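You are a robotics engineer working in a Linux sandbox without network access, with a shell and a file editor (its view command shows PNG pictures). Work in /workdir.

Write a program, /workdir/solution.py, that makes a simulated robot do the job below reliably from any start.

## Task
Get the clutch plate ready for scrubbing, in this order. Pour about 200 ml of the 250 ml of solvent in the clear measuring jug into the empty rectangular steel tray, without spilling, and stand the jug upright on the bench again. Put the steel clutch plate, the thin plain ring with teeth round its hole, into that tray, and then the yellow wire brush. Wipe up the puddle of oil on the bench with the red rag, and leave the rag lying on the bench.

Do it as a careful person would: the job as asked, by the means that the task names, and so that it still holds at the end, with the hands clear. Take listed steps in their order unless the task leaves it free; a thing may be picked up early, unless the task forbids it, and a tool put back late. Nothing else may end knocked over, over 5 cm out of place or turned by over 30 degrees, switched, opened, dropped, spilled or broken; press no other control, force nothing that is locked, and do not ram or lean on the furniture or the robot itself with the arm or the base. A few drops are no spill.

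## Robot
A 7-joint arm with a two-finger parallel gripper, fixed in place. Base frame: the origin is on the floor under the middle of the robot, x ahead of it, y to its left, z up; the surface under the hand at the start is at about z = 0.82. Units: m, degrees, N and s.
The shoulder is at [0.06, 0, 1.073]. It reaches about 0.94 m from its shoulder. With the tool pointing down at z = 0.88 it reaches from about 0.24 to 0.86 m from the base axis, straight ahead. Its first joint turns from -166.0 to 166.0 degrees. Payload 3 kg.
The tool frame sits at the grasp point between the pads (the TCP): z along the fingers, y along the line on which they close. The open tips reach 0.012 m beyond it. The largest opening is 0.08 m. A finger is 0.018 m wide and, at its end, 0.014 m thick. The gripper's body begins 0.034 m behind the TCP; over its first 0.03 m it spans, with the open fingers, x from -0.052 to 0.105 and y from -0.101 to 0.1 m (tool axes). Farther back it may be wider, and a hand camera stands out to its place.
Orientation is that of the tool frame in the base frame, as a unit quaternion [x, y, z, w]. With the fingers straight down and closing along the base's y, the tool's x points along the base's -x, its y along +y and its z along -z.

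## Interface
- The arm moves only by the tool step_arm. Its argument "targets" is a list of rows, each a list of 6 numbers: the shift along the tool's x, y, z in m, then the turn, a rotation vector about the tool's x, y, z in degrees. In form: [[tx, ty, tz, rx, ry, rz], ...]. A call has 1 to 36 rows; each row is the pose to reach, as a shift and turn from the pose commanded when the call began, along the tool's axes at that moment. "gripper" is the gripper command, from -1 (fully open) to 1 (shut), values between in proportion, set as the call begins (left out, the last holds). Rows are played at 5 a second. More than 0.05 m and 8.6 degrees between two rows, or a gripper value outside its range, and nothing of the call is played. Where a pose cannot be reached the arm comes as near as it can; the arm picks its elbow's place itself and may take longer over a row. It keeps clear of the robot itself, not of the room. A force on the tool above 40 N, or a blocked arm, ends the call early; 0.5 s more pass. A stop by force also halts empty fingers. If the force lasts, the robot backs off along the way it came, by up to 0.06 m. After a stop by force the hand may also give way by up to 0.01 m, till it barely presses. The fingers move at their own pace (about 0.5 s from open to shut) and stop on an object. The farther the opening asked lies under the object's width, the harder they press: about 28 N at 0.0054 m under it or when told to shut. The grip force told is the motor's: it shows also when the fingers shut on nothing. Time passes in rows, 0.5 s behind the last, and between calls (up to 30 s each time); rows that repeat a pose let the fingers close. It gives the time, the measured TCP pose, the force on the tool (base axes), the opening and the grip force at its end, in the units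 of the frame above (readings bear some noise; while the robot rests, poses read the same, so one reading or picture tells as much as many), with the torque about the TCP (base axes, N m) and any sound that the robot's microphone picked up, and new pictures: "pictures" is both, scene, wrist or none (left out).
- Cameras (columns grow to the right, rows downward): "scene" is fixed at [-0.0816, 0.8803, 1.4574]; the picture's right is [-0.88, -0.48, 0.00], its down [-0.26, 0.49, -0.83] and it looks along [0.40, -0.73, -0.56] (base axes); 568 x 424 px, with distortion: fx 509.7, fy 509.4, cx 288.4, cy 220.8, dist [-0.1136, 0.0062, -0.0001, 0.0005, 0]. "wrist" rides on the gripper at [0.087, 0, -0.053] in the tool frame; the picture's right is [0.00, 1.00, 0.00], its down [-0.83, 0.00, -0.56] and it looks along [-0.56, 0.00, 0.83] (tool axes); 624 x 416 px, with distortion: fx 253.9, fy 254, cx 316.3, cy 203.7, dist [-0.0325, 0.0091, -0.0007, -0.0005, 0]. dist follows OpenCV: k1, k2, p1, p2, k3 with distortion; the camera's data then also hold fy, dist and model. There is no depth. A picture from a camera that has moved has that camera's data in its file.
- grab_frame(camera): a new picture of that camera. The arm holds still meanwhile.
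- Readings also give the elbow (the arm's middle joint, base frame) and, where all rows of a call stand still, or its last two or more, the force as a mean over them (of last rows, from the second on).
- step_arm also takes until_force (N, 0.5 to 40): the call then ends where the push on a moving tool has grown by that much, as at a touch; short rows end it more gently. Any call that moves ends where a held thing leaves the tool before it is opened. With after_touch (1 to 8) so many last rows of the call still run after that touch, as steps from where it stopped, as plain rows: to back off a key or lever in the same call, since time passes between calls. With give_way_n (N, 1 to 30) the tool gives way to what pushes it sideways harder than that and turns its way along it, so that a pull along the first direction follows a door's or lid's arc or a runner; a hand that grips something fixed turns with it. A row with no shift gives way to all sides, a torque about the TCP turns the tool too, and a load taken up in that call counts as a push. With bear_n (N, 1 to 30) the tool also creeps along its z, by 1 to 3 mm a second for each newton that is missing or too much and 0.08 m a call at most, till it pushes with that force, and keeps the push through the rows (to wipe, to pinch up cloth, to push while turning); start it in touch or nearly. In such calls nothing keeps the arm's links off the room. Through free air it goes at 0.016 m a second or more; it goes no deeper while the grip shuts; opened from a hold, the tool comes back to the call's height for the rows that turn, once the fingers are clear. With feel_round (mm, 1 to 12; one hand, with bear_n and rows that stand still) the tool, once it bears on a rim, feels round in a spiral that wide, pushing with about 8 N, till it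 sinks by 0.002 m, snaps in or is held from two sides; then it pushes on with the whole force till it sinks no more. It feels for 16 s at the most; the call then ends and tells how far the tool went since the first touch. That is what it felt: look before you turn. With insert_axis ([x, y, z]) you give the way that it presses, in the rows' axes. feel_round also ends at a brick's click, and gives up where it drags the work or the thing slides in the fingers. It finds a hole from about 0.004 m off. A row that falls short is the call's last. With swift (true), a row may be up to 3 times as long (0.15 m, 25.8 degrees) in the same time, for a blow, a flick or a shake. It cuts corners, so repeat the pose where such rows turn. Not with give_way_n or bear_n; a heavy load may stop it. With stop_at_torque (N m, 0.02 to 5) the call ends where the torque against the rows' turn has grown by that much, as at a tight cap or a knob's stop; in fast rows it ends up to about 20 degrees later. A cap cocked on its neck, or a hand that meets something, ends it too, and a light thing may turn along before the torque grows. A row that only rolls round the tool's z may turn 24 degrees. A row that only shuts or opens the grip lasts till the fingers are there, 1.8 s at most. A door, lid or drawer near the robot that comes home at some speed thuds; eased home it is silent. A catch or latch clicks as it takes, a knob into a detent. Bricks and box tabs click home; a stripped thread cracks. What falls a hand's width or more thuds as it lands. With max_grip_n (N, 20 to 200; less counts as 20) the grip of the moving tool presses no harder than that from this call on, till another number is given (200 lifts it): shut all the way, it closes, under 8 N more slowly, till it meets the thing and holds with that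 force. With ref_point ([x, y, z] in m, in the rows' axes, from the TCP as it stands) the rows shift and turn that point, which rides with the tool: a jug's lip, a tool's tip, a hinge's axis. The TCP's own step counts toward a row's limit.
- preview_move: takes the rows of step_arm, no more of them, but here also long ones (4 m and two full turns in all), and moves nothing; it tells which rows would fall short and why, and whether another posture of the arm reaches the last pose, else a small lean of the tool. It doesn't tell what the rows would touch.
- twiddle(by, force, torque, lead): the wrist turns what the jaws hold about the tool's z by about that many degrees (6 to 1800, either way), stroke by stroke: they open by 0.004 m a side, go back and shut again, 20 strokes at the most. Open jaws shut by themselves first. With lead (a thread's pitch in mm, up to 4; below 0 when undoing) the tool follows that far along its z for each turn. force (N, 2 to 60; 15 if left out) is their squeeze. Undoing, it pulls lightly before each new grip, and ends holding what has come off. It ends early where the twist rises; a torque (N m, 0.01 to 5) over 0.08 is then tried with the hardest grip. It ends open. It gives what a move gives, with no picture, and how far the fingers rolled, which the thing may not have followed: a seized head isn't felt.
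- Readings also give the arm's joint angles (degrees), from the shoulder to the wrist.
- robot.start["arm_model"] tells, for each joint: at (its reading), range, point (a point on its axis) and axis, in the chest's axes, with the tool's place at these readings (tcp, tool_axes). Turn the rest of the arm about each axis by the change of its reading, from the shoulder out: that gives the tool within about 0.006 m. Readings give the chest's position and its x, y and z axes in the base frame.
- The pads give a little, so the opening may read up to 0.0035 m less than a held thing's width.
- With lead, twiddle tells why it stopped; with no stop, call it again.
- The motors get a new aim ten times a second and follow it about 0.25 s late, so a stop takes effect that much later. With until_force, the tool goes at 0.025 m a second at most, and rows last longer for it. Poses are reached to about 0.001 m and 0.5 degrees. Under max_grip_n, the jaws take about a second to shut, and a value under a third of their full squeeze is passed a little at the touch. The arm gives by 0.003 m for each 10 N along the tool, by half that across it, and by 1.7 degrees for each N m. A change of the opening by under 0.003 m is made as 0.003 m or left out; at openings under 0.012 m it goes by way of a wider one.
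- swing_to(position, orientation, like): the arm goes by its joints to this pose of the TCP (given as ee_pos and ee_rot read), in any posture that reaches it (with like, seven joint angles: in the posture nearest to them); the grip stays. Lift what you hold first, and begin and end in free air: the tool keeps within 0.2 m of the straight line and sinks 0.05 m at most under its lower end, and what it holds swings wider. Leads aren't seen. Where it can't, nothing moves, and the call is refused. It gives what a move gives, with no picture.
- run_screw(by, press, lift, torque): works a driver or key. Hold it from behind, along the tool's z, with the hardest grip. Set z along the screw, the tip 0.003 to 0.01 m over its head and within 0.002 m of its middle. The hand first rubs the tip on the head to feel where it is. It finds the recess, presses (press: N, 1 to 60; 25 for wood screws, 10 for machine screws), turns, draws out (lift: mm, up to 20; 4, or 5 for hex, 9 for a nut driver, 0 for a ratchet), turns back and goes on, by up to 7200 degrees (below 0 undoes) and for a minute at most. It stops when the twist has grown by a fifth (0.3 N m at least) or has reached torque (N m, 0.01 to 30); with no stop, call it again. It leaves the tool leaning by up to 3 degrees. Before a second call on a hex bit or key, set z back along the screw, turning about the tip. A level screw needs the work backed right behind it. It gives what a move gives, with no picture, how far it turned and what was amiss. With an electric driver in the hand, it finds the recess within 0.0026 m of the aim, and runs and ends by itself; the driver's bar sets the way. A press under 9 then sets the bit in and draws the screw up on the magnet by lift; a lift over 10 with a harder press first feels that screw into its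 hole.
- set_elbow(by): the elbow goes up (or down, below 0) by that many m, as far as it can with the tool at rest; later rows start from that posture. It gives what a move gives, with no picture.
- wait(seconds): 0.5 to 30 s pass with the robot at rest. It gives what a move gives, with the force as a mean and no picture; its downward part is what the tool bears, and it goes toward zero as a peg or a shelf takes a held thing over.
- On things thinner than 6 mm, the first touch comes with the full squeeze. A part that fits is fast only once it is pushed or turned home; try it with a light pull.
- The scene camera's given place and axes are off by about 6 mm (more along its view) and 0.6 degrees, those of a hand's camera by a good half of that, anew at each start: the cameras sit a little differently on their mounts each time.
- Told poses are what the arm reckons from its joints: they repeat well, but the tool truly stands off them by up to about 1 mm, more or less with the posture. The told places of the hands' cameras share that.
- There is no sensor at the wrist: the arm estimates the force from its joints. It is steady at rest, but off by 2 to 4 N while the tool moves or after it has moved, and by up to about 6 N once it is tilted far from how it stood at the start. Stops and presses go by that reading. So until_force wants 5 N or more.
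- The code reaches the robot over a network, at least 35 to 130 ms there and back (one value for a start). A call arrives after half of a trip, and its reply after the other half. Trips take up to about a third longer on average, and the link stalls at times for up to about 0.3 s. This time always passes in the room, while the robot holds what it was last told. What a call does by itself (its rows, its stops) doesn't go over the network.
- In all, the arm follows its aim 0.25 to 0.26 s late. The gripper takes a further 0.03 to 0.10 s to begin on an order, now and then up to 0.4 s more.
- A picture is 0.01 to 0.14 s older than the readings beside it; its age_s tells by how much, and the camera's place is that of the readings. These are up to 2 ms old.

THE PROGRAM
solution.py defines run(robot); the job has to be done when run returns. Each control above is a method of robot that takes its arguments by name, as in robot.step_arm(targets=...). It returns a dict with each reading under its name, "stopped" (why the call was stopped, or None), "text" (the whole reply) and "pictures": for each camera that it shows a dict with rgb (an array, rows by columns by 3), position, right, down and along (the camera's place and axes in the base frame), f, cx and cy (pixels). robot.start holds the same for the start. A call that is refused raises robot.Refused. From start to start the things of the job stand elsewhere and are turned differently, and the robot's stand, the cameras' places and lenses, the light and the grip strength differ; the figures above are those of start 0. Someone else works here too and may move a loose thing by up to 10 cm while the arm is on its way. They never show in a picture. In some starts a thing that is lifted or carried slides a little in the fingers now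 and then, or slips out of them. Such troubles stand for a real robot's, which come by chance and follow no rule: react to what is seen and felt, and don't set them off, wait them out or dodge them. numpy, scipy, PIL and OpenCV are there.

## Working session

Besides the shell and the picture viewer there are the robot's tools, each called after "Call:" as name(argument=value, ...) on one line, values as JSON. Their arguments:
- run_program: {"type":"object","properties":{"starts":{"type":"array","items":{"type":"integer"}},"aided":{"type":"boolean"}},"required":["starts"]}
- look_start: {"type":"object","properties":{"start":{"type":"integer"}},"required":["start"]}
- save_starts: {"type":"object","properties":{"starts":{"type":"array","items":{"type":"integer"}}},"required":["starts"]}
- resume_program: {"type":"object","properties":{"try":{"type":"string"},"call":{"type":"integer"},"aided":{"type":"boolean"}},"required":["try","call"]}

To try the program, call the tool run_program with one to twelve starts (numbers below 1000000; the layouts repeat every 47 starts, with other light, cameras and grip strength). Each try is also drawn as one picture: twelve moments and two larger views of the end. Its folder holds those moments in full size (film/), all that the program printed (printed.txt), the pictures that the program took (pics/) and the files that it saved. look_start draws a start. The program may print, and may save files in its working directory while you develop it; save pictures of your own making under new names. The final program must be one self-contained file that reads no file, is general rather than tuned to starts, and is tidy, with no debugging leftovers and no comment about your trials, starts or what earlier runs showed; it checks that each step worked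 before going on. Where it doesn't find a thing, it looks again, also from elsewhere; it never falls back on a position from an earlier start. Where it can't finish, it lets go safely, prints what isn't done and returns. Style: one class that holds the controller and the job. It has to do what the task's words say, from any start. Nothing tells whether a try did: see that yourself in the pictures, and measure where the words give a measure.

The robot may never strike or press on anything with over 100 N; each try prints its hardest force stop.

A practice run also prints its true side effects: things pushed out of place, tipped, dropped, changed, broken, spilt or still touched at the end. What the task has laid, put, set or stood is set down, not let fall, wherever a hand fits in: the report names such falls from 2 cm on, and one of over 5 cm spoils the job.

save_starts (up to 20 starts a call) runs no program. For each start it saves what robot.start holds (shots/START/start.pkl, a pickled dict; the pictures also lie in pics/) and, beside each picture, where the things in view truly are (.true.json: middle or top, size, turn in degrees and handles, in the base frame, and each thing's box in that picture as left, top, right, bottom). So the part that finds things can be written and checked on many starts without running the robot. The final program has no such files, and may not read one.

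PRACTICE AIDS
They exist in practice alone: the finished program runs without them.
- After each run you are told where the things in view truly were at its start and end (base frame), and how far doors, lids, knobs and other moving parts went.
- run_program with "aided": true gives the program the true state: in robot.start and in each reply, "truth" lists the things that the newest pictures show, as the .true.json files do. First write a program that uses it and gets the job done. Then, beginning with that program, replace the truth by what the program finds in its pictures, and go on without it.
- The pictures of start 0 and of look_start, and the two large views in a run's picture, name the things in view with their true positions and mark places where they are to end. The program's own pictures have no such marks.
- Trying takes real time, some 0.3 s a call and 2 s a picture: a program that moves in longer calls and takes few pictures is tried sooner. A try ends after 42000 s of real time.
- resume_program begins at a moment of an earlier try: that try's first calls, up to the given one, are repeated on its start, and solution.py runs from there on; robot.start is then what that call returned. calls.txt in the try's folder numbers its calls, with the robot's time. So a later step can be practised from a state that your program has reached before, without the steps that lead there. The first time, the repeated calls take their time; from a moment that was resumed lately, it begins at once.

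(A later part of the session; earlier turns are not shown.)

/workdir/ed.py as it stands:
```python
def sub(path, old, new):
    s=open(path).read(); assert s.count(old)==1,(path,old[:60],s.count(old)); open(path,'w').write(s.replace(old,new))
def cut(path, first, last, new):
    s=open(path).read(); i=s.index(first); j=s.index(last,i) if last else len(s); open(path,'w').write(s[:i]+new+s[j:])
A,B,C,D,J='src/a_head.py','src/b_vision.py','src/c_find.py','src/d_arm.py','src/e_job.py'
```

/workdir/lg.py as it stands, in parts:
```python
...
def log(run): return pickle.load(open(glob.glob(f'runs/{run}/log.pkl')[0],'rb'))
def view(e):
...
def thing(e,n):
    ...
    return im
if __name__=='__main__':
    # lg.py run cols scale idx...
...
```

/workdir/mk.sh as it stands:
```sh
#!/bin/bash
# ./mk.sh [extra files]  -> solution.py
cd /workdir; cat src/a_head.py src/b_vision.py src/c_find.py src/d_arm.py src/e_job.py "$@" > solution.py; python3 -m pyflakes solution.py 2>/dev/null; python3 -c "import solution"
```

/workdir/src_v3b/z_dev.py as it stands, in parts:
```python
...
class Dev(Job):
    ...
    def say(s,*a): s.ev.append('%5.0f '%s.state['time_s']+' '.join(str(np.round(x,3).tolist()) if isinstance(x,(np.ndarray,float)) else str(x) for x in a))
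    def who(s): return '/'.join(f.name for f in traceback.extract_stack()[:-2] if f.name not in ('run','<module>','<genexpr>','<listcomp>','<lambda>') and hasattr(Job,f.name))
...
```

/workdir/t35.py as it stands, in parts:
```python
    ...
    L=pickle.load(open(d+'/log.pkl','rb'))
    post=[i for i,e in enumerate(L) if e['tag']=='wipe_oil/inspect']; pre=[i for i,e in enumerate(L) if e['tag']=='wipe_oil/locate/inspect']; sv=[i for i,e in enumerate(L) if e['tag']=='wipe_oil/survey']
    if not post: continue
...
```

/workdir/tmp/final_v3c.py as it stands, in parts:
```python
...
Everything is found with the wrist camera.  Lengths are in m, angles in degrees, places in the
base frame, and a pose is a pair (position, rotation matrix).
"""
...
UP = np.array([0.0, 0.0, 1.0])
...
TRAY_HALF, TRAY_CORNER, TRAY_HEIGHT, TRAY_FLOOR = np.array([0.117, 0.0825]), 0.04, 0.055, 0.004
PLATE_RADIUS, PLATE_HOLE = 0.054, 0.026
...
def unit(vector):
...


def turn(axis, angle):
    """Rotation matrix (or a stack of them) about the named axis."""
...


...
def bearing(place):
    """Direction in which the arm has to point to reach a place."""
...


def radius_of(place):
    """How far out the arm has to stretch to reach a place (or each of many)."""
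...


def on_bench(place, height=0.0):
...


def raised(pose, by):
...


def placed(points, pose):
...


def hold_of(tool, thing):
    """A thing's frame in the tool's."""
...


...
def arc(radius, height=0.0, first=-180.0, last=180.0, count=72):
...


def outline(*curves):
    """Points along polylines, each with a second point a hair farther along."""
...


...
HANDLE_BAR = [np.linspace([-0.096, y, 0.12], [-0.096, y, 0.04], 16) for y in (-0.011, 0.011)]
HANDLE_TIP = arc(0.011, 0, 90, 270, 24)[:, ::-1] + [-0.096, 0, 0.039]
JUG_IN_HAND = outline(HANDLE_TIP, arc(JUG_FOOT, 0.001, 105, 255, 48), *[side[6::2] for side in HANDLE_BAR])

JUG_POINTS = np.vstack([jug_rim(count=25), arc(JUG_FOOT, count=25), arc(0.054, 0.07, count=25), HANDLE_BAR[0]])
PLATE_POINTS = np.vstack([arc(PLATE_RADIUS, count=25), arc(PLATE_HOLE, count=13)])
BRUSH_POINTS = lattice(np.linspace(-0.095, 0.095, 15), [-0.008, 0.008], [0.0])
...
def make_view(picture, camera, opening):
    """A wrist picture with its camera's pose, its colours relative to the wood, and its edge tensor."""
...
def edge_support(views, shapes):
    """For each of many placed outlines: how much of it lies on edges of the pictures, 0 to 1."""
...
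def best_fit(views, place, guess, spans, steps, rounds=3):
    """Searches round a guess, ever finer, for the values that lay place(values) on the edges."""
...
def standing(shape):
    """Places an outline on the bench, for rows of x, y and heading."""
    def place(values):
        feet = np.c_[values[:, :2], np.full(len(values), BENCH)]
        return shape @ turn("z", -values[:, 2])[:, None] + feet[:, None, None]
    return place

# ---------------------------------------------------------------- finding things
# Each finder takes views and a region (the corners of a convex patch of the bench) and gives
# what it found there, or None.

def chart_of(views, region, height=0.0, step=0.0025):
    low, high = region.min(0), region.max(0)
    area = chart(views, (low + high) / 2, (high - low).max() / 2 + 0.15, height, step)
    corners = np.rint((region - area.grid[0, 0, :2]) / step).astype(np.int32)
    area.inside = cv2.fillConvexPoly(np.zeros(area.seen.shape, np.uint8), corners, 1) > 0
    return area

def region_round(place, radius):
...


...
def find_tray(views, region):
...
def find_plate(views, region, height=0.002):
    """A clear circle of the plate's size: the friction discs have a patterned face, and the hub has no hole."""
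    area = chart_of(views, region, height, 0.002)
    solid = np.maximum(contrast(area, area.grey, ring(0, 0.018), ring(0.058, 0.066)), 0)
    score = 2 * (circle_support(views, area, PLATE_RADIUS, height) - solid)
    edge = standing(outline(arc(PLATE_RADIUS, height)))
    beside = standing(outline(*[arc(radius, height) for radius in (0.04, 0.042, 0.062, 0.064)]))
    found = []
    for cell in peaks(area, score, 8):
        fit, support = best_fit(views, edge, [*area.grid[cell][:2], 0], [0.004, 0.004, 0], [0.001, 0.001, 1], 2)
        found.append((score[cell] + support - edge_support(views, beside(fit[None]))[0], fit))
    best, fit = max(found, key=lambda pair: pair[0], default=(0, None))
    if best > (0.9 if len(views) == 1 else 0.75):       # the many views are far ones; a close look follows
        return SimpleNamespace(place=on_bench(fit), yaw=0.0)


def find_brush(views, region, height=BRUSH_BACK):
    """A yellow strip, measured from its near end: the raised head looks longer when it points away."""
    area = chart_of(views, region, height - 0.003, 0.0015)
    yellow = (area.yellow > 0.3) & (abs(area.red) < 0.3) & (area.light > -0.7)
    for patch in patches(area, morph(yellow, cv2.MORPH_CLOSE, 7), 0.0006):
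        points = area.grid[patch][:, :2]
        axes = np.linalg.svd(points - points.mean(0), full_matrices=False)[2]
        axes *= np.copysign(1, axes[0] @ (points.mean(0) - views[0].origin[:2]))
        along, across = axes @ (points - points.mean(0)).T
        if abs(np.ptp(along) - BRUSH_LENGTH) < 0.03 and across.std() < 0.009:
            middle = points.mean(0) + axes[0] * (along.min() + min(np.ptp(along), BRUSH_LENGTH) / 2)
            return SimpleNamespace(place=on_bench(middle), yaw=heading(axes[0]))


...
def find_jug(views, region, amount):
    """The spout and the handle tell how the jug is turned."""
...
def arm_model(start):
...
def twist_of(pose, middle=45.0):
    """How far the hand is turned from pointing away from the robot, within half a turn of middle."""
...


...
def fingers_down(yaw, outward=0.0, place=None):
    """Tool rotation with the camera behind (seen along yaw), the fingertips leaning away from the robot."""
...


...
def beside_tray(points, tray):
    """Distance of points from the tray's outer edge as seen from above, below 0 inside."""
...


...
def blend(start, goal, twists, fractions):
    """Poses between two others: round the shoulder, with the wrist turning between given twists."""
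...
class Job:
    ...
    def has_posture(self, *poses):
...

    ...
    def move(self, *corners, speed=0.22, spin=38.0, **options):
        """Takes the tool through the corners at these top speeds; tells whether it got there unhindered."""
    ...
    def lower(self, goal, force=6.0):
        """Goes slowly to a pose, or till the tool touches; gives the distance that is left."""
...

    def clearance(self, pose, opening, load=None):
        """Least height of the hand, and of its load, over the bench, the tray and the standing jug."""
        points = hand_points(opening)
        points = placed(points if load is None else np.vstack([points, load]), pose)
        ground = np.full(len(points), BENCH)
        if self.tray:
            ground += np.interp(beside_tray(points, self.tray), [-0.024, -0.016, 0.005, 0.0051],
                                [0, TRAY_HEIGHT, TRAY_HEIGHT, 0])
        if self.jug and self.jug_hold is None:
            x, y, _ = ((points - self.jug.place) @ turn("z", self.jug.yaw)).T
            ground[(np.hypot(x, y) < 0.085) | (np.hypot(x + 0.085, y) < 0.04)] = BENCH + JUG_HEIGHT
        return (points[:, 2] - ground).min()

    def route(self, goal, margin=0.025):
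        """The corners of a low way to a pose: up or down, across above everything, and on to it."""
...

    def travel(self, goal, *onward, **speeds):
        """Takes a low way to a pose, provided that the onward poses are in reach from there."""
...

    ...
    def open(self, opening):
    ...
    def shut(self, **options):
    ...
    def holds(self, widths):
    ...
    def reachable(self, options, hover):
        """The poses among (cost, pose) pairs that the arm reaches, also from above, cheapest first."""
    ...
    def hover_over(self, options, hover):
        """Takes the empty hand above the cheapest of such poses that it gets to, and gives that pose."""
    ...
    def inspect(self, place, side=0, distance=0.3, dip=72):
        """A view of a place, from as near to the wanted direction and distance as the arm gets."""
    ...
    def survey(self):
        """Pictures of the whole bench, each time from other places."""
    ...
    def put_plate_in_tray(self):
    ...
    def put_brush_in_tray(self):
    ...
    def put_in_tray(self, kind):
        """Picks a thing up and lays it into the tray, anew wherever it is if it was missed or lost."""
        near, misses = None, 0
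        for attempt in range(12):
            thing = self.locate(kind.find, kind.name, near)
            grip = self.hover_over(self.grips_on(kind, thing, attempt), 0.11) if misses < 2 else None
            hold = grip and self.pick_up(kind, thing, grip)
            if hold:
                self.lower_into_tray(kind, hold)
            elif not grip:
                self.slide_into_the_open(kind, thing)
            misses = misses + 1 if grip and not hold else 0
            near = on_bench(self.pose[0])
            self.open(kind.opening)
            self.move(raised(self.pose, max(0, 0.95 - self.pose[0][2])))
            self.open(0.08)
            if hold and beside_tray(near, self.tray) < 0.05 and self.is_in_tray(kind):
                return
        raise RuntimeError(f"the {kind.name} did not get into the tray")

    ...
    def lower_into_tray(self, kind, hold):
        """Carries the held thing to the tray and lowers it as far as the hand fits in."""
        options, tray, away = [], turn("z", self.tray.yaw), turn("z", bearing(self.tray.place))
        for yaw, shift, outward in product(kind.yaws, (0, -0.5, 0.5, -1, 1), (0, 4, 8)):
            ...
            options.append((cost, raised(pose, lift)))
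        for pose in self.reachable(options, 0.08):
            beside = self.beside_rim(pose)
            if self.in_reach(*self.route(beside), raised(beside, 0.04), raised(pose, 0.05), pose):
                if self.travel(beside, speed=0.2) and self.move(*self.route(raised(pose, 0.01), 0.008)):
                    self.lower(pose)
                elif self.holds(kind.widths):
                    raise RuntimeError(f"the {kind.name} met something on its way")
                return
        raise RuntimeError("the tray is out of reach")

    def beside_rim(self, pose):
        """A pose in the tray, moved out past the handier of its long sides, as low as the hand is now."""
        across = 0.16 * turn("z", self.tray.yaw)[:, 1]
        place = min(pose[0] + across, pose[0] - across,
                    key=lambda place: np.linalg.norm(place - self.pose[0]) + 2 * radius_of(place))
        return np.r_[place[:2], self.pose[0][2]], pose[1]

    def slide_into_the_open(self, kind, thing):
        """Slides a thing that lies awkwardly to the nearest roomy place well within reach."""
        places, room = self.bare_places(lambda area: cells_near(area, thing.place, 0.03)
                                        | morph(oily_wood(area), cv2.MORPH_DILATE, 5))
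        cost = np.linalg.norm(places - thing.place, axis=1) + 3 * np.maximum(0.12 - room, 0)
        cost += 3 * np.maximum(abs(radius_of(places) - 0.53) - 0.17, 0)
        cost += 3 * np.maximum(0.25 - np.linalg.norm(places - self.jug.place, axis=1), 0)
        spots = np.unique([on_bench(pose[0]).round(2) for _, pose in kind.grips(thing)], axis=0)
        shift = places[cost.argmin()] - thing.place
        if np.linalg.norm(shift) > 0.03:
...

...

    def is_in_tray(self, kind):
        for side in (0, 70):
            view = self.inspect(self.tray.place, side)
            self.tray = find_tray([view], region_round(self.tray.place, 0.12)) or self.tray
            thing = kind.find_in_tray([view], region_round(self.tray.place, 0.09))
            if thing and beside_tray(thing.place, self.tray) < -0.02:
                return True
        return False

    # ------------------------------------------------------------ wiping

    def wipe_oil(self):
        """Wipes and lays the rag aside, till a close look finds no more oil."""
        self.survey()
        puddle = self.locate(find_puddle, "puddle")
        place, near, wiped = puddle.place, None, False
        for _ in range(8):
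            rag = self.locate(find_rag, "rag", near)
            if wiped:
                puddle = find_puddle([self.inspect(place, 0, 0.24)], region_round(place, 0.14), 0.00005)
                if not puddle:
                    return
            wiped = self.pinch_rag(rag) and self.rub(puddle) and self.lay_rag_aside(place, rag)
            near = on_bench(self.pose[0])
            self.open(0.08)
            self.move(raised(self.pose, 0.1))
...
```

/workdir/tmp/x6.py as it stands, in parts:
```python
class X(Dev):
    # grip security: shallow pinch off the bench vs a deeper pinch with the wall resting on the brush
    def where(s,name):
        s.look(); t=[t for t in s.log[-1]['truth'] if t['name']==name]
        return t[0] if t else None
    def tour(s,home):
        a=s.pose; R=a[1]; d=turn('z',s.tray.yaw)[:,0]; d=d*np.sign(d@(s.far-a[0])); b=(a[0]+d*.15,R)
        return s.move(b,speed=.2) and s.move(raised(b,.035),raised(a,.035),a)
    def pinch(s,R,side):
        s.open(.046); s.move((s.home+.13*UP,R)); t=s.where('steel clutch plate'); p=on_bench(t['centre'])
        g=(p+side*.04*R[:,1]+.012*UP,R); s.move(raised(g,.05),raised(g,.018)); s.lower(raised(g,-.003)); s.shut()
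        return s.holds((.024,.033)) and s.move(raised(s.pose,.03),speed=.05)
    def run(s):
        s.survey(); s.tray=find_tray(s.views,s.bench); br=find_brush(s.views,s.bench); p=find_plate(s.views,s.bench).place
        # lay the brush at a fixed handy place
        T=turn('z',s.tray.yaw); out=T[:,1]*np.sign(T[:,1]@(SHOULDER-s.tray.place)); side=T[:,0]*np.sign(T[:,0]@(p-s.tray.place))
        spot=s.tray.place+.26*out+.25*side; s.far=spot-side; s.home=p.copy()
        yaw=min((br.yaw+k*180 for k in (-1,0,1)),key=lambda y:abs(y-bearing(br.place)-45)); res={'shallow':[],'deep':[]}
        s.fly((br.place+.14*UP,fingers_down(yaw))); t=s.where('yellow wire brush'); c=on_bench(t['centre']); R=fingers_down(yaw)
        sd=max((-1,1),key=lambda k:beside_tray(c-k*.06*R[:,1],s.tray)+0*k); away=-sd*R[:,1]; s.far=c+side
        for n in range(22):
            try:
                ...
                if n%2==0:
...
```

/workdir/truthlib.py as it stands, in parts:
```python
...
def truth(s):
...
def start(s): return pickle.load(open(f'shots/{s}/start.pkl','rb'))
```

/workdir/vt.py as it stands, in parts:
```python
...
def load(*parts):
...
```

View /workdir/tmp/a.png

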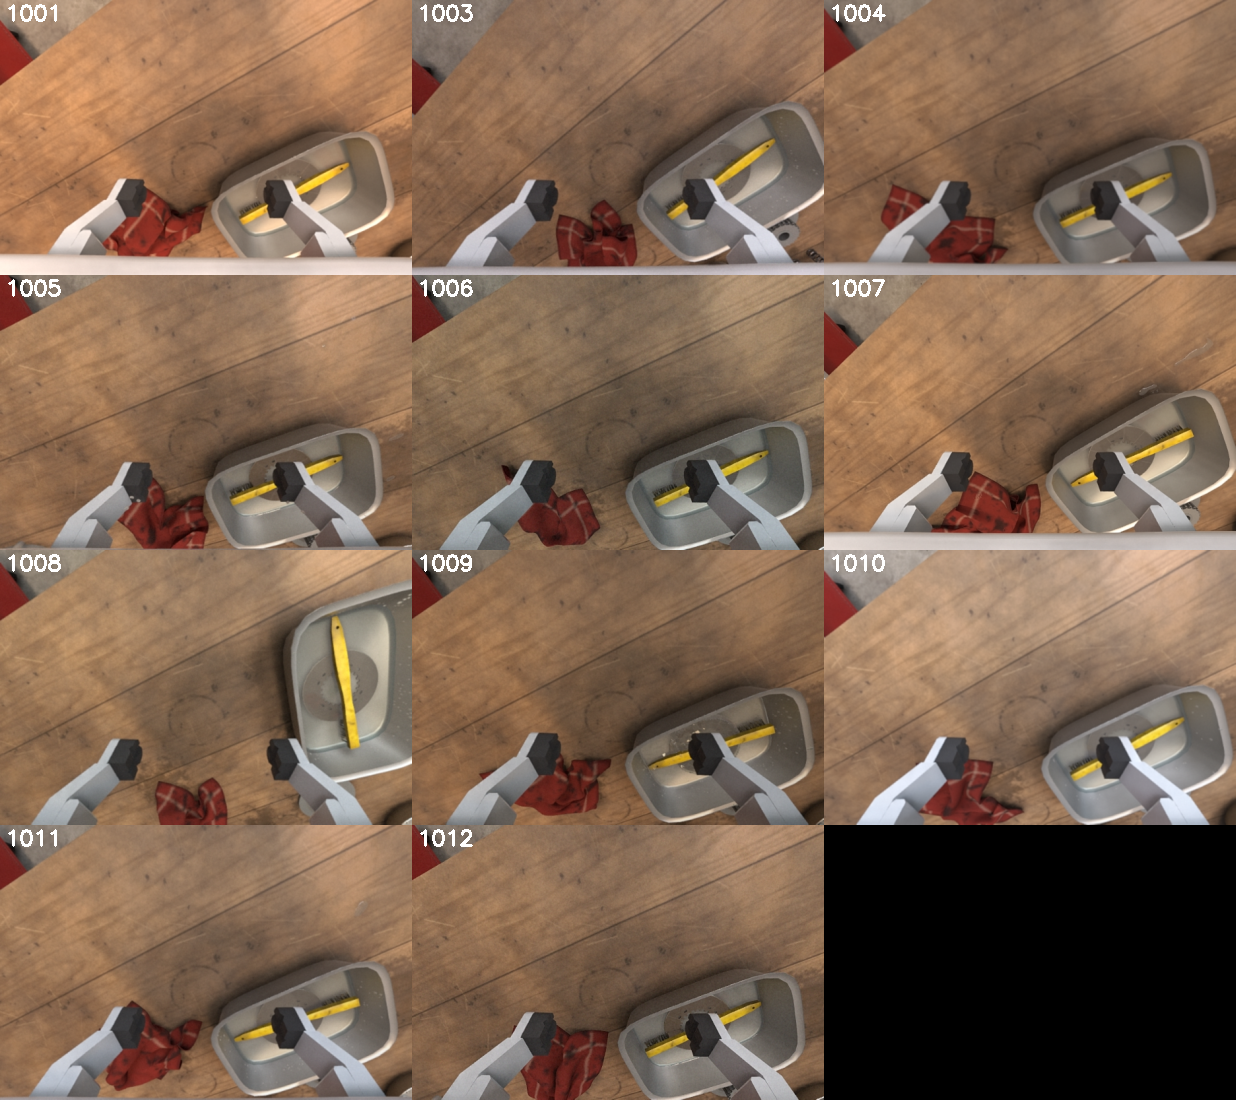

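```bash
cd /workdir && for d in runs/025_start*; do echo == $d $(cat $d/printed.txt | tr '\n' ' '); grep -A4 -m1 FORCED $d/events.txt | grep -v look | cut -c1-150; done; python3 - <<'E'
from lg import *
for s in (0,40,46,5,6,9):
    L=log(f'025_start{s}'); tr=next(thing(e,'wash tray') for e in L if thing(e,'wash tray')); out=[]
    for i,e in enumerate(L):
        p=thing(e,'steel clutch plate')
        if p:
            r=(((np.array(p['centre'])-tr['centre'])@turn('z',tr['yaw']))[:2].round(3).tolist(),p['centre'][2],p['tilt'])
            if not out or out[-1][1:]!=r: out.append((i,*r))
    print(s,out)
E
```

```text
== runs/025_start0 fraction 0.44 FAILED the plate is not to be seen
   57 FORCED 0.44
   66     [('steel c', [0.5, 0.202, 0.85], 33), ('yellow ', [0.303, 0.163, 0.826], 5)]
   72     [('steel c', [0.5, 0.202, 0.85], 33), ('yellow ', [0.303, 0.163, 0.826], 5)]
== runs/025_start40 fraction 0.2 FAILED the brush is out of reach
   54 FORCED 0.2
   64     [('steel c', [0.625, 0.189, 0.821], 0), ('yellow ', [0.552, 0.08, 0.826], 5)]
   70 shut put_plate_in_tray/put_in_tray/slide_into_the_open/slide [0.64, 0.15, 0.905] 30 w 0.0 19.6 j3 0.7
== runs/025_start46 fraction 0.33 ok
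  116 FORCED 0.33
  128     [('steel c', [0.724, 0.289, 0.825], 0), ('yellow ', [0.594, 0.223, 0.827], 90)]
  135     [('steel c', [0.724, 0.289, 0.825], 0), ('yellow ', [0.594, 0.223, 0.827], 90)]
== runs/025_start5 fraction 0.33 FAILED the plate is not to be seen
== runs/025_start6 fraction 0.33 FAILED the plate did not get into the tray
   76 FORCED 0.33
   87     [('steel c', [0.565, -0.286, 0.851], 34), ('yellow ', [0.293, -0.199, 0.826], 5)]
   92     [('steel c', [0.565, -0.286, 0.851], 34), ('yellow ', [0.293, -0.199, 0.826], 5)]
== runs/025_start9 fraction 0.33 ok
   56 FORCED 0.33
   64     [('steel c', [0.528, 0.161, 0.821], 0), ('yellow ', [0.46, -0.004, 0.826], 5)]
   69     [('steel c', [0.528, 0.161, 0.821], 0), ('yellow ', [0.46, -0.004, 0.826], 5)]
0 [(0, [-0.284, 0.19], 0.821, 0), (7, [-0.001, 0.124], 0.85, 33)]
40 [(0, [-0.23, 0.234], 0.821, 0), (7, [0.001, 0.144], 0.821, 0), (8, [-0.226, 0.201], 0.821, 0), (10, [0.001, 0.009], 0.825, 0)]
46 [(0, [-0.279, 0.153], 0.821, 0), (7, [-0.275, 0.151], 0.821, 0), (9, [0.002, 0.004], 0.825, 0)]
5 [(0, [-0.219, 0.165], 0.821, 0), (7, [-0.043, 0.127], 0.821, 0)]
6 [(0, [-0.129, -0.327], 0.821, 0), (7, [-0.124, -0.31], 0.821, 0), (9, [-0.002, -0.119], 0.851, 34)]
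9 [(0, [-0.391, 0.161], 0.821, 0), (7, [0.001, 0.132], 0.821, 0), (10, [0.061, 0.188], 0.821, 0), (12, [0.004, -0.002], 0.825, 0)]
```

```bash
cd /workdir && cp -r src src_v3c && python3 - <<'E'
from ed import *
sub(B,'''        return shape @ turn("z", -values[:, 2])[:, None] + feet[:, None, None]
    return place
''','''        return shape @ turn("z", -values[:, 2])[:, None] + feet[:, None, None]
    return place


def leaning(shape, tray):
    """Leans the plate's outline on the tray's rim, for rows of the side's heading, the tilt outward, x and y."""
    def place(values):
        side, tilt, x, y = values.T
        height = TRAY_FLOOR + PLATE_RADIUS * np.sin(np.radians(abs(tilt)))
        middles = np.c_[x + TRAY_HALF[1] + (TRAY_HEIGHT - height) / np.tan(np.radians(tilt)), y, height]
        return (shape @ turn("y", -tilt)[:, None] + middles[:, None, None]) @ turn("z", -side)[:, None] + tray.place
    return place
''')
E
cat > t47.py <<'E'
from lg import *
import json
EDGE=outline(arc(PLATE_RADIUS)); BES=outline(*[arc(r) for r in (0.04,0.042,0.062,0.064)])
def fl(views,tray):
    edge,beside=leaning(EDGE,tray),leaning(BES,tray)
    fits=[best_fit(views,edge,[tray.yaw+side,tilt,0,0],[0,12,.006,.051],[1,3,.003,.003],2) for side,tilt in product((-90,90),(-38,38))]
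    sc=[(s-edge_support(views,beside(f[None]))[0],s,f) for f,s in fits]
    d,s,f=max(sc,key=lambda x:x[0]); return round(d,2),round(s,2),f[1:],edge(f[None])[0,0].mean(0)*1e3
def pv(d,n):
    j=json.load(open(f'runs/{d}/pics/{n}_wrist.json')); j['rgb']=cv2.imread(f'runs/{d}/pics/{n}_wrist.png')[...,::-1]
    return make_view(j,(np.array(j['position']),np.array([j['right'],j['down'],j['along']]).T),.08)
if __name__=='__main__':
    vs=[pv('030_start1002',n) for n in ('187','193')]; tr=find_tray(vs[:1],region_round([.587,.29],.1))
    print('1002',fl(vs,tr),fl(vs[:1],tr)[:2],fl(vs[1:],tr)[:2])
    for d in sorted(glob.glob('runs/025_*')+glob.glob('runs/026_*')+glob.glob('runs/029_*')):
        L=log(d[5:]); I=[i for i,e in enumerate(L) if 'put_plate' in e['tag'] and ('is_in_tray' in e['tag'] or 'locate/inspect' in e['tag'])]
        out=[]
        for i in I[:5]:
            e=L[i]; p=thing(e,'steel clutch plate')
            if not e['tray']: continue
            r=fl([view(e)],e['tray']); lean=p and p['tilt']>10
            out.append((r,p['centre']) if lean else float(r[0]))
        print(d[5:],out)
E
time python3 t47.py 2>&1 | sed 's/np.float64//g; s/array//g' | cut -c1-330
```

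```text
1002 ((0.42), (0.61), ([-29.  ,  -0.  ,  -0.02]), ([554.4 , 273.7 , 849.82])) ((0.5), (0.67)) ((0.49), (0.68))
025_start0 [0.28, (((0.53), (0.67), ([33.,  0., -0.]), ([500.89, 206.15, 853.82])), [0.5, 0.202, 0.85]), (((0.62), (0.76), ([32.  ,  0.01,  0.  ]), ([498.66, 203.09, 853.01])), [0.5, 0.202, 0.85]), (((0.66), (0.77), ([33.  ,  0.01,  0.  ]), ([499.86, 205.02, 853.82])), [0.5, 0.202, 0.85]), (((0.64), (0.75), ([33.  ,  0.01,  0.  
025_start40 [0.19, 0.29, 0.22, 0.21]
025_start46 [0.35, 0.16, 0.2]
025_start5 [0.17, 0.24, 0.21, 0.24]
025_start6 [0.09, 0.15, (((0.46), (0.74), ([35.  ,  0.01, -0.  ]), ([ 566.16, -283.31,  855.4 ])), [0.565, -0.286, 0.851]), (((0.6), (0.76), ([35.  ,  0.01, -0.  ]), ([ 565.2 , -282.84,  855.4 ])), [0.565, -0.286, 0.851]), (((0.56), (0.75), ([33.  ,  0.01,  0.  ]), ([ 566.48, -284.94,  853.82])), [0.565, -0.286, 0.851])]
025_start9 [0.15, 0.28, 0.28, 0.28, 0.11]
026_start1 [0.16, 0.19, 0.25]
026_start11 [0.0, 0.05, 0.15, 0.15, 0.3]
026_start18 [0.18, 0.39, 0.38, 0.25, 0.39]
026_start2 [0.14, 0.26, 0.28, 0.21, 0.13]
026_start22 [0.22, 0.15, 0.22, 0.1, 0.14]
026_start26 [0.05, 0.12, 0.16, 0.24, 0.15]
026_start3 [0.05, 0.18, 0.2, 0.19, 0.22]
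026_start5 [0.16, 0.34, 0.16, 0.23, 0.18]
029_start49 [0.12, 0.11, 0.24]
029_start50 [0.18, 0.01, 0.27]
029_start54 [0.17, 0.11, 0.24]
029_start55 [0.21, 0.29, 0.27]
029_start58 [0.2, 0.0, 0.06, 0.33, 0.26]
029_start65 [0.21, 0.16, 0.26]
029_start69 [0.15, 0.24, 0.27]
029_start73 [0.13, 0.04, 0.21]
029_start89 [0.19, 0.27, 0.3]
029_start90 [0.15, 0.13, 0.27]
029_start91 [0.17, 0.34, 0.26]
029_start92 [0.15, 0.22, 0.25]
real	0m11.948s
user	0m11.149s
sys	0m0.923s
```

```bash
cd /workdir && python3 - <<'E'
from ed import *
sub(B,'''        height = TRAY_FLOOR + PLATE_RADIUS * np.sin(np.radians(abs(tilt)))
''','''        height = (tilt < 0) * TRAY_FLOOR + PLATE_RADIUS * np.sin(np.radians(abs(tilt)))
''')
sub(A,'''JUG_POINTS = ''','''PLATE_EDGE = outline(arc(PLATE_RADIUS))
PLATE_BESIDE = outline(*[arc(radius) for radius in (0.04, 0.042, 0.062, 0.064)])    # where no edge should be

JUG_POINTS = ''')
sub(A,'''for side in HANDLE_BAR])

PLATE_EDGE''','''for side in HANDLE_BAR])
PLATE_EDGE''')
sub(C,'''    edge = standing(outline(arc(PLATE_RADIUS, height)))
    beside = standing(outline(*[arc(radius, height) for radius in (0.04, 0.042, 0.062, 0.064)]))
''','''    edge, beside = standing(PLATE_EDGE + height * UP), standing(PLATE_BESIDE + height * UP)
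''')
sub(C,'''def find_brush(''','''def find_leaning_plate(views, tray):
    """The plate with its top edge caught on a long side of the tray, inside or out; its yaw points downhill."""
    edge, beside = leaning(PLATE_EDGE, tray), leaning(PLATE_BESIDE, tray)
    fits = [best_fit(views, edge, [tray.yaw + side, tilt, 0, 0], [0, 12, 0.006, 0.051], [1, 3, 0.003, 0.003], 2)
            for side, tilt in product((-90, 90), (-38, 38))]
    best, fit = max([(support - edge_support(views, beside(fit[None]))[0], fit) for fit, support in fits],
                    key=lambda pair: pair[0])
    if best > 0.42:
        return SimpleNamespace(place=edge(fit[None])[0, 0].mean(0), yaw=fit[0] + 180 * (fit[1] < 0))


def find_brush(''')
sub(J,'''[-0.024, -0.016, 0.005, 0.0051]''','''[-0.024, -0.008, 0.005, 0.0051]''')
cut(J,'''        for pose in self.reachable(options, 0.08):
            beside = ''','''    def slide_into_the_open''','''        for pose in self.reachable(options, 0.08):
            for beside, *slant in self.ways_over_rim(pose):
                if self.in_reach(*self.route(beside), *slant, pose):
                    if self.travel(beside, speed=0.2) and self.move(*slant, raised(pose, 0.01)):
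                        self.lower(pose)
                    elif self.holds(kind.widths):
                        raise RuntimeError(f"the {kind.name} met something on its way")
                    return
        raise RuntimeError("the tray is out of reach")

    def ways_over_rim(self, pose):
        """Ways to a pose in the tray, the lowest first: from beside the handier long side, aslant over the rim."""
        across, middle = turn("z", self.tray.yaw)[:, 1], placed(self.load.mean(0), pose)
        out = min(across, -across, key=lambda way: np.linalg.norm(pose[0] + 0.16 * way - self.pose[0])
                  + 2 * radius_of(pose[0] + 0.16 * way))
        beside, ways = (np.r_[(pose[0] + 0.16 * out)[:2], self.pose[0][2]], pose[1]), []
        for slope in (0, 8, 14, 20):
            tilt = Rotation.from_rotvec(slope * np.cross(out, UP), degrees=True).as_matrix()
            slant = [(middle + tilt @ (pose[0] - middle + distance * out), tilt @ pose[1])
                     for distance in np.linspace(0.155, 0.02, 28)]
            lift = 0.006 - min(self.clearance((place + 0.1 * UP, rotation), self.state["width"], self.load) - 0.1
                               for place, rotation in slant)
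            ways.append((lift + 0.045 * tilt[2] @ out, [beside, raised(slant[0], lift), raised(slant[-1], lift)]))
        return [way for _, way in sorted(ways, key=lambda pair: pair[0])]

''')
sub(J,'''            lift = 0.006 - min(self.clearance((place + 0.1 * UP, rotation), self.state["width"], self.load) - 0.1
                               for place, rotation in slant)
''','''            lift = 0.006 - min(self.clearance(step, self.state["width"], self.load) for step in slant)
''')
cut(J,'''    def is_in_tray(''','''    # ------------------------------------------------------------ wiping''','''    def is_in_tray(self, kind):
        """Looks whether the thing lies in the tray; a plate that has caught on the rim is drawn off it."""
        for side in (0, 70, 0):
            view = self.inspect(self.tray.place, side)
            self.tray = find_tray([view], region_round(self.tray.place, 0.12)) or self.tray
            thing = kind.find_in_tray([view], region_round(self.tray.place, 0.09))
            if thing and beside_tray(thing.place, self.tray) < -0.02:
                return True
            if kind.name == "plate":
                self.unhook_plate(find_leaning_plate([view], self.tray))
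        return False

    def unhook_plate(self, plate):
        """Puts the shut fingers into the hole of a leaning plate, and draws it downhill till it lies flat."""
        hooks = [(plate.place - 0.005 * UP, fingers_down(plate.yaw + flip)) for flip in (0, 180) if plate]
        hook = self.hover_over([(abs(twist_of(pose) - 45), pose) for pose in hooks], 0.08)
        if hook:
            self.shut()
            self.move(raised(hook, 0.035))
            self.lower(hook)
            self.lower((self.pose[0] + 0.045 * turn("z", plate.yaw)[:, 0], hook[1]), 10)
            self.move(raised(self.pose, 0.08))
            self.open(0.08)

''')
sub(J,"beside_tray(near, self.tray) < 0.05 and","beside_tray(near, self.tray) < 0.1 and")
E
cat > t48.py <<'E'
from lg import *
import time,truthlib
class Stop(Exception): pass
class T(Job):
    def in_reach(s,*c):
        A,B=c[-3],c[-2]; m=s.load.mean(0); a,b=placed(m,A),placed(m,B); ac=turn('z',s.tray.yaw)[:,1]
        va,vb=abs((a-s.tray.place)@ac),abs((b-s.tray.place)@ac); sl=(a[2]-b[2])/(va-vb)
        ok=s.has_posture(A,B)
        way=blend(B,raised(c[-1],.01),(twist_of(B),twist_of(c[-1])),np.linspace(0,1,9))+blend(c[-4],A,(twist_of(c[-4]),twist_of(A)),np.linspace(0,1,9))
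        if ok: s.res=(round(np.degrees(np.arctan(sl))),'v%.3f'%(vb+(s.lim-b[2])/max(sl,1e-6)),'A %.3f B %.3f'%(a[2],b[2]),'clr %.1f'%(1e3*min(s.clearance(p,s.state['width'],s.load) for p in way)),'tw%d'%twist_of(c[-1]),'z%.3f'%c[-1][0][2]); raise Stop
for st in (0,1,2,5,6,11,17,21,26,40,46):
    tr=truthlib.truth(st); j=T.__new__(T); j.arm=arm_model(truthlib.start(st)); j.jug=j.jug_hold=None
    j.tray=SimpleNamespace(place=on_bench(tr['wash tray']['centre']),yaw=tr['wash tray']['yaw']); out=[]
    for name,side in (('plate',1),('plate',-1),('brush',0)):
        c=on_bench(tr['steel clutch plate' if side else 'yellow wire brush']['centre']); R=fingers_down(bearing(c)+45)
        pose=(c+side*.04*R[:,1]+(.012 if side else .014)*UP,R); al=unit(np.cross(R[:,1],UP)); hold=hold_of(pose,(c,np.c_[al,R[:,1],np.cross(al,R[:,1])]))
        k=SimpleNamespace(name=name,opening=.046 if side else .04,points=PLATE_POINTS if side else BRUSH_POINTS,yaws=range(0,360,15) if side else (0,180),room=np.array([.03,0,0] if side else [0,.03,0]))
        j.load=placed(k.points,hold); j.lim=.874 if side else .8755
        j.state={'ee_pos':pose[0]+.03*UP,'ee_rot':Rotation.from_matrix(R).as_quat(),'width':.029 if side else .014,'joint angles':[0]*6+[-45]}
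        t=time.time()
        try: j.lower_into_tray(k,hold)
        except Stop: out.append(' '.join(map(str,j.res))+' %.1fs'%(time.time()-t))
    print(st,' | '.join(out))
E
python3 t48.py
```

```text
0 20 v0.056 A 0.907 B 0.861 clr 10.0 tw43 z0.843 0.1s | 14 v0.046 A 0.900 B 0.868 clr 12.0 tw48 z0.843 0.1s | 14 v0.048 A 0.901 B 0.868 clr 12.0 tw106 z0.843 0.0s
1 20 v0.056 A 0.907 B 0.861 clr 10.0 tw46 z0.843 0.1s | 14 v0.046 A 0.900 B 0.868 clr 12.0 tw51 z0.843 0.1s | 14 v0.048 A 0.901 B 0.868 clr 12.0 tw109 z0.843 0.0s
2 20 v0.056 A 0.907 B 0.861 clr 10.0 tw41 z0.843 0.1s | 14 v0.046 A 0.900 B 0.868 clr 12.0 tw47 z0.843 0.1s | 14 v0.048 A 0.901 B 0.868 clr 12.0 tw104 z0.843 0.0s
5 14 v0.046 A 0.900 B 0.868 clr 12.0 tw51 z0.843 0.1s | 0 v-6999.978 A 0.881 B 0.881 clr 7.7 tw11 z0.843 0.1s | 8 v0.032 A 0.893 B 0.874 clr 12.0 tw113 z0.843 0.0s
6 14 v0.046 A 0.900 B 0.868 clr 12.0 tw73 z0.843 0.1s | 20 v0.056 A 0.907 B 0.861 clr 10.0 tw76 z0.843 0.1s | 14 v0.048 A 0.901 B 0.868 clr 12.0 tw15 z0.843 0.0s
11 20 v0.056 A 0.907 B 0.861 clr 10.0 tw52 z0.843 0.1s | 14 v0.046 A 0.900 B 0.868 clr 12.0 tw42 z0.843 0.1s | 14 v0.048 A 0.901 B 0.868 clr 12.0 tw114 z0.843 0.0s
17 20 v0.056 A 0.907 B 0.861 clr 10.0 tw42 z0.843 0.1s | 14 v0.046 A 0.900 B 0.868 clr 12.0 tw47 z0.843 0.1s | 14 v0.048 A 0.901 B 0.868 clr 12.0 tw104 z0.843 0.0s
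21 14 v0.046 A 0.900 B 0.868 clr 12.0 tw54 z0.843 0.1s | 20 v0.056 A 0.907 B 0.861 clr 10.0 tw58 z0.843 0.1s | 14 v0.048 A 0.901 B 0.868 clr 12.0 tw-3 z0.843 0.0s
26 20 v0.056 A 0.907 B 0.861 clr 10.0 tw49 z0.843 0.1s | 14 v0.046 A 0.900 B 0.868 clr 12.0 tw40 z0.843 0.1s | 14 v0.048 A 0.901 B 0.868 clr 12.0 tw112 z0.843 0.0s
40 20 v0.056 A 0.907 B 0.861 clr 10.0 tw49 z0.843 0.1s | 14 v0.046 A 0.900 B 0.868 clr 12.0 tw38 z0.843 0.1s | 14 v0.048 A 0.901 B 0.868 clr 12.0 tw111 z0.843 0.0s
46 20 v0.056 A 0.907 B 0.861 clr 10.0 tw49 z0.843 0.1s | 14 v0.046 A 0.900 B 0.868 clr 12.0 tw38 z0.843 0.1s | 14 v0.048 A 0.901 B 0.868 clr 12.0 tw111 z0.843 0.0s
```

```bash
cd /workdir && python3 - <<'E'
import truthlib
S=[0,1,2,3,5,6,11,17,21,26,40,46]; P=[.155,.11,.095,.085,.045,.075,.068,.06,.052,.045,.038,.1]; Bv=[.05,.155,.1,.09,.04,.075,.065,.055,.045,.035,.11,.085]
M={tuple(round(x,2) for x in truthlib.truth(s)['steel clutch plate']['centre'][:2]):(p,b) for s,p,b in zip(S,P,Bv)}
open('tmp/x7.py','w').write('MODES=%r\n'%M+'''class X(Dev):
    # forced release on the slant at the first attempt of each thing, to test recovery
    def lower_into_tray(s,kind,hold):
        s.force=kind.name not in s.did; s.kind=kind; return super().lower_into_tray(kind,hold)
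    def move(s,*c,**k):
        if getattr(s,'force',False) and len(c)==3 and s.who().endswith('lower_into_tray'):
            s.force=False; s.did.add(s.kind.name); v=s.mode[s.kind.name=='brush']; f=(.155-v)/.135
            super().move(c[0],(c[0][0]*(1-f)+c[1][0]*f,c[0][1])); s.say('FORCED',v,'slope',np.degrees(np.arccos(-s.pose[1][2,2]))); s.open(s.kind.opening); return False
        return super().move(*c,**k)
    def look(s):
        v=super().look()
        if s.tray: s.say('   ',[(t['name'][:7],((np.array(t['centre'])-s.tray.place)@turn('z',s.tray.yaw)).round(3).tolist(),t['tilt']) for t in s.log[-1]['truth'] if ('plate' in t['name'] or 'wire' in t['name']) and s.cur in t['name']])
        return v
    def run(s):
        s.did=set(); s.cur='plate'; s.survey(); s.jug=find_jug(s.views,s.bench,250) or SimpleNamespace(place=np.array([0,2,.82]),yaw=0); s.tray=find_tray(s.views,s.bench)
        c=next(t['centre'] for e in s.log for t in e['truth'] if t['name']=='steel clutch plate')
        s.mode=MODES[min(MODES,key=lambda k:np.hypot(k[0]-c[0],k[1]-c[1]))]; print(s.mode)
        try: s.put_plate_in_tray(); s.cur='brush'; s.put_brush_in_tray(); print('ok')
        except RuntimeError as e: print('FAILED',e)
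Dev=X
''')
E
./mk.sh src/z_dev.py tmp/x7.py
```

```text
(no output)
```

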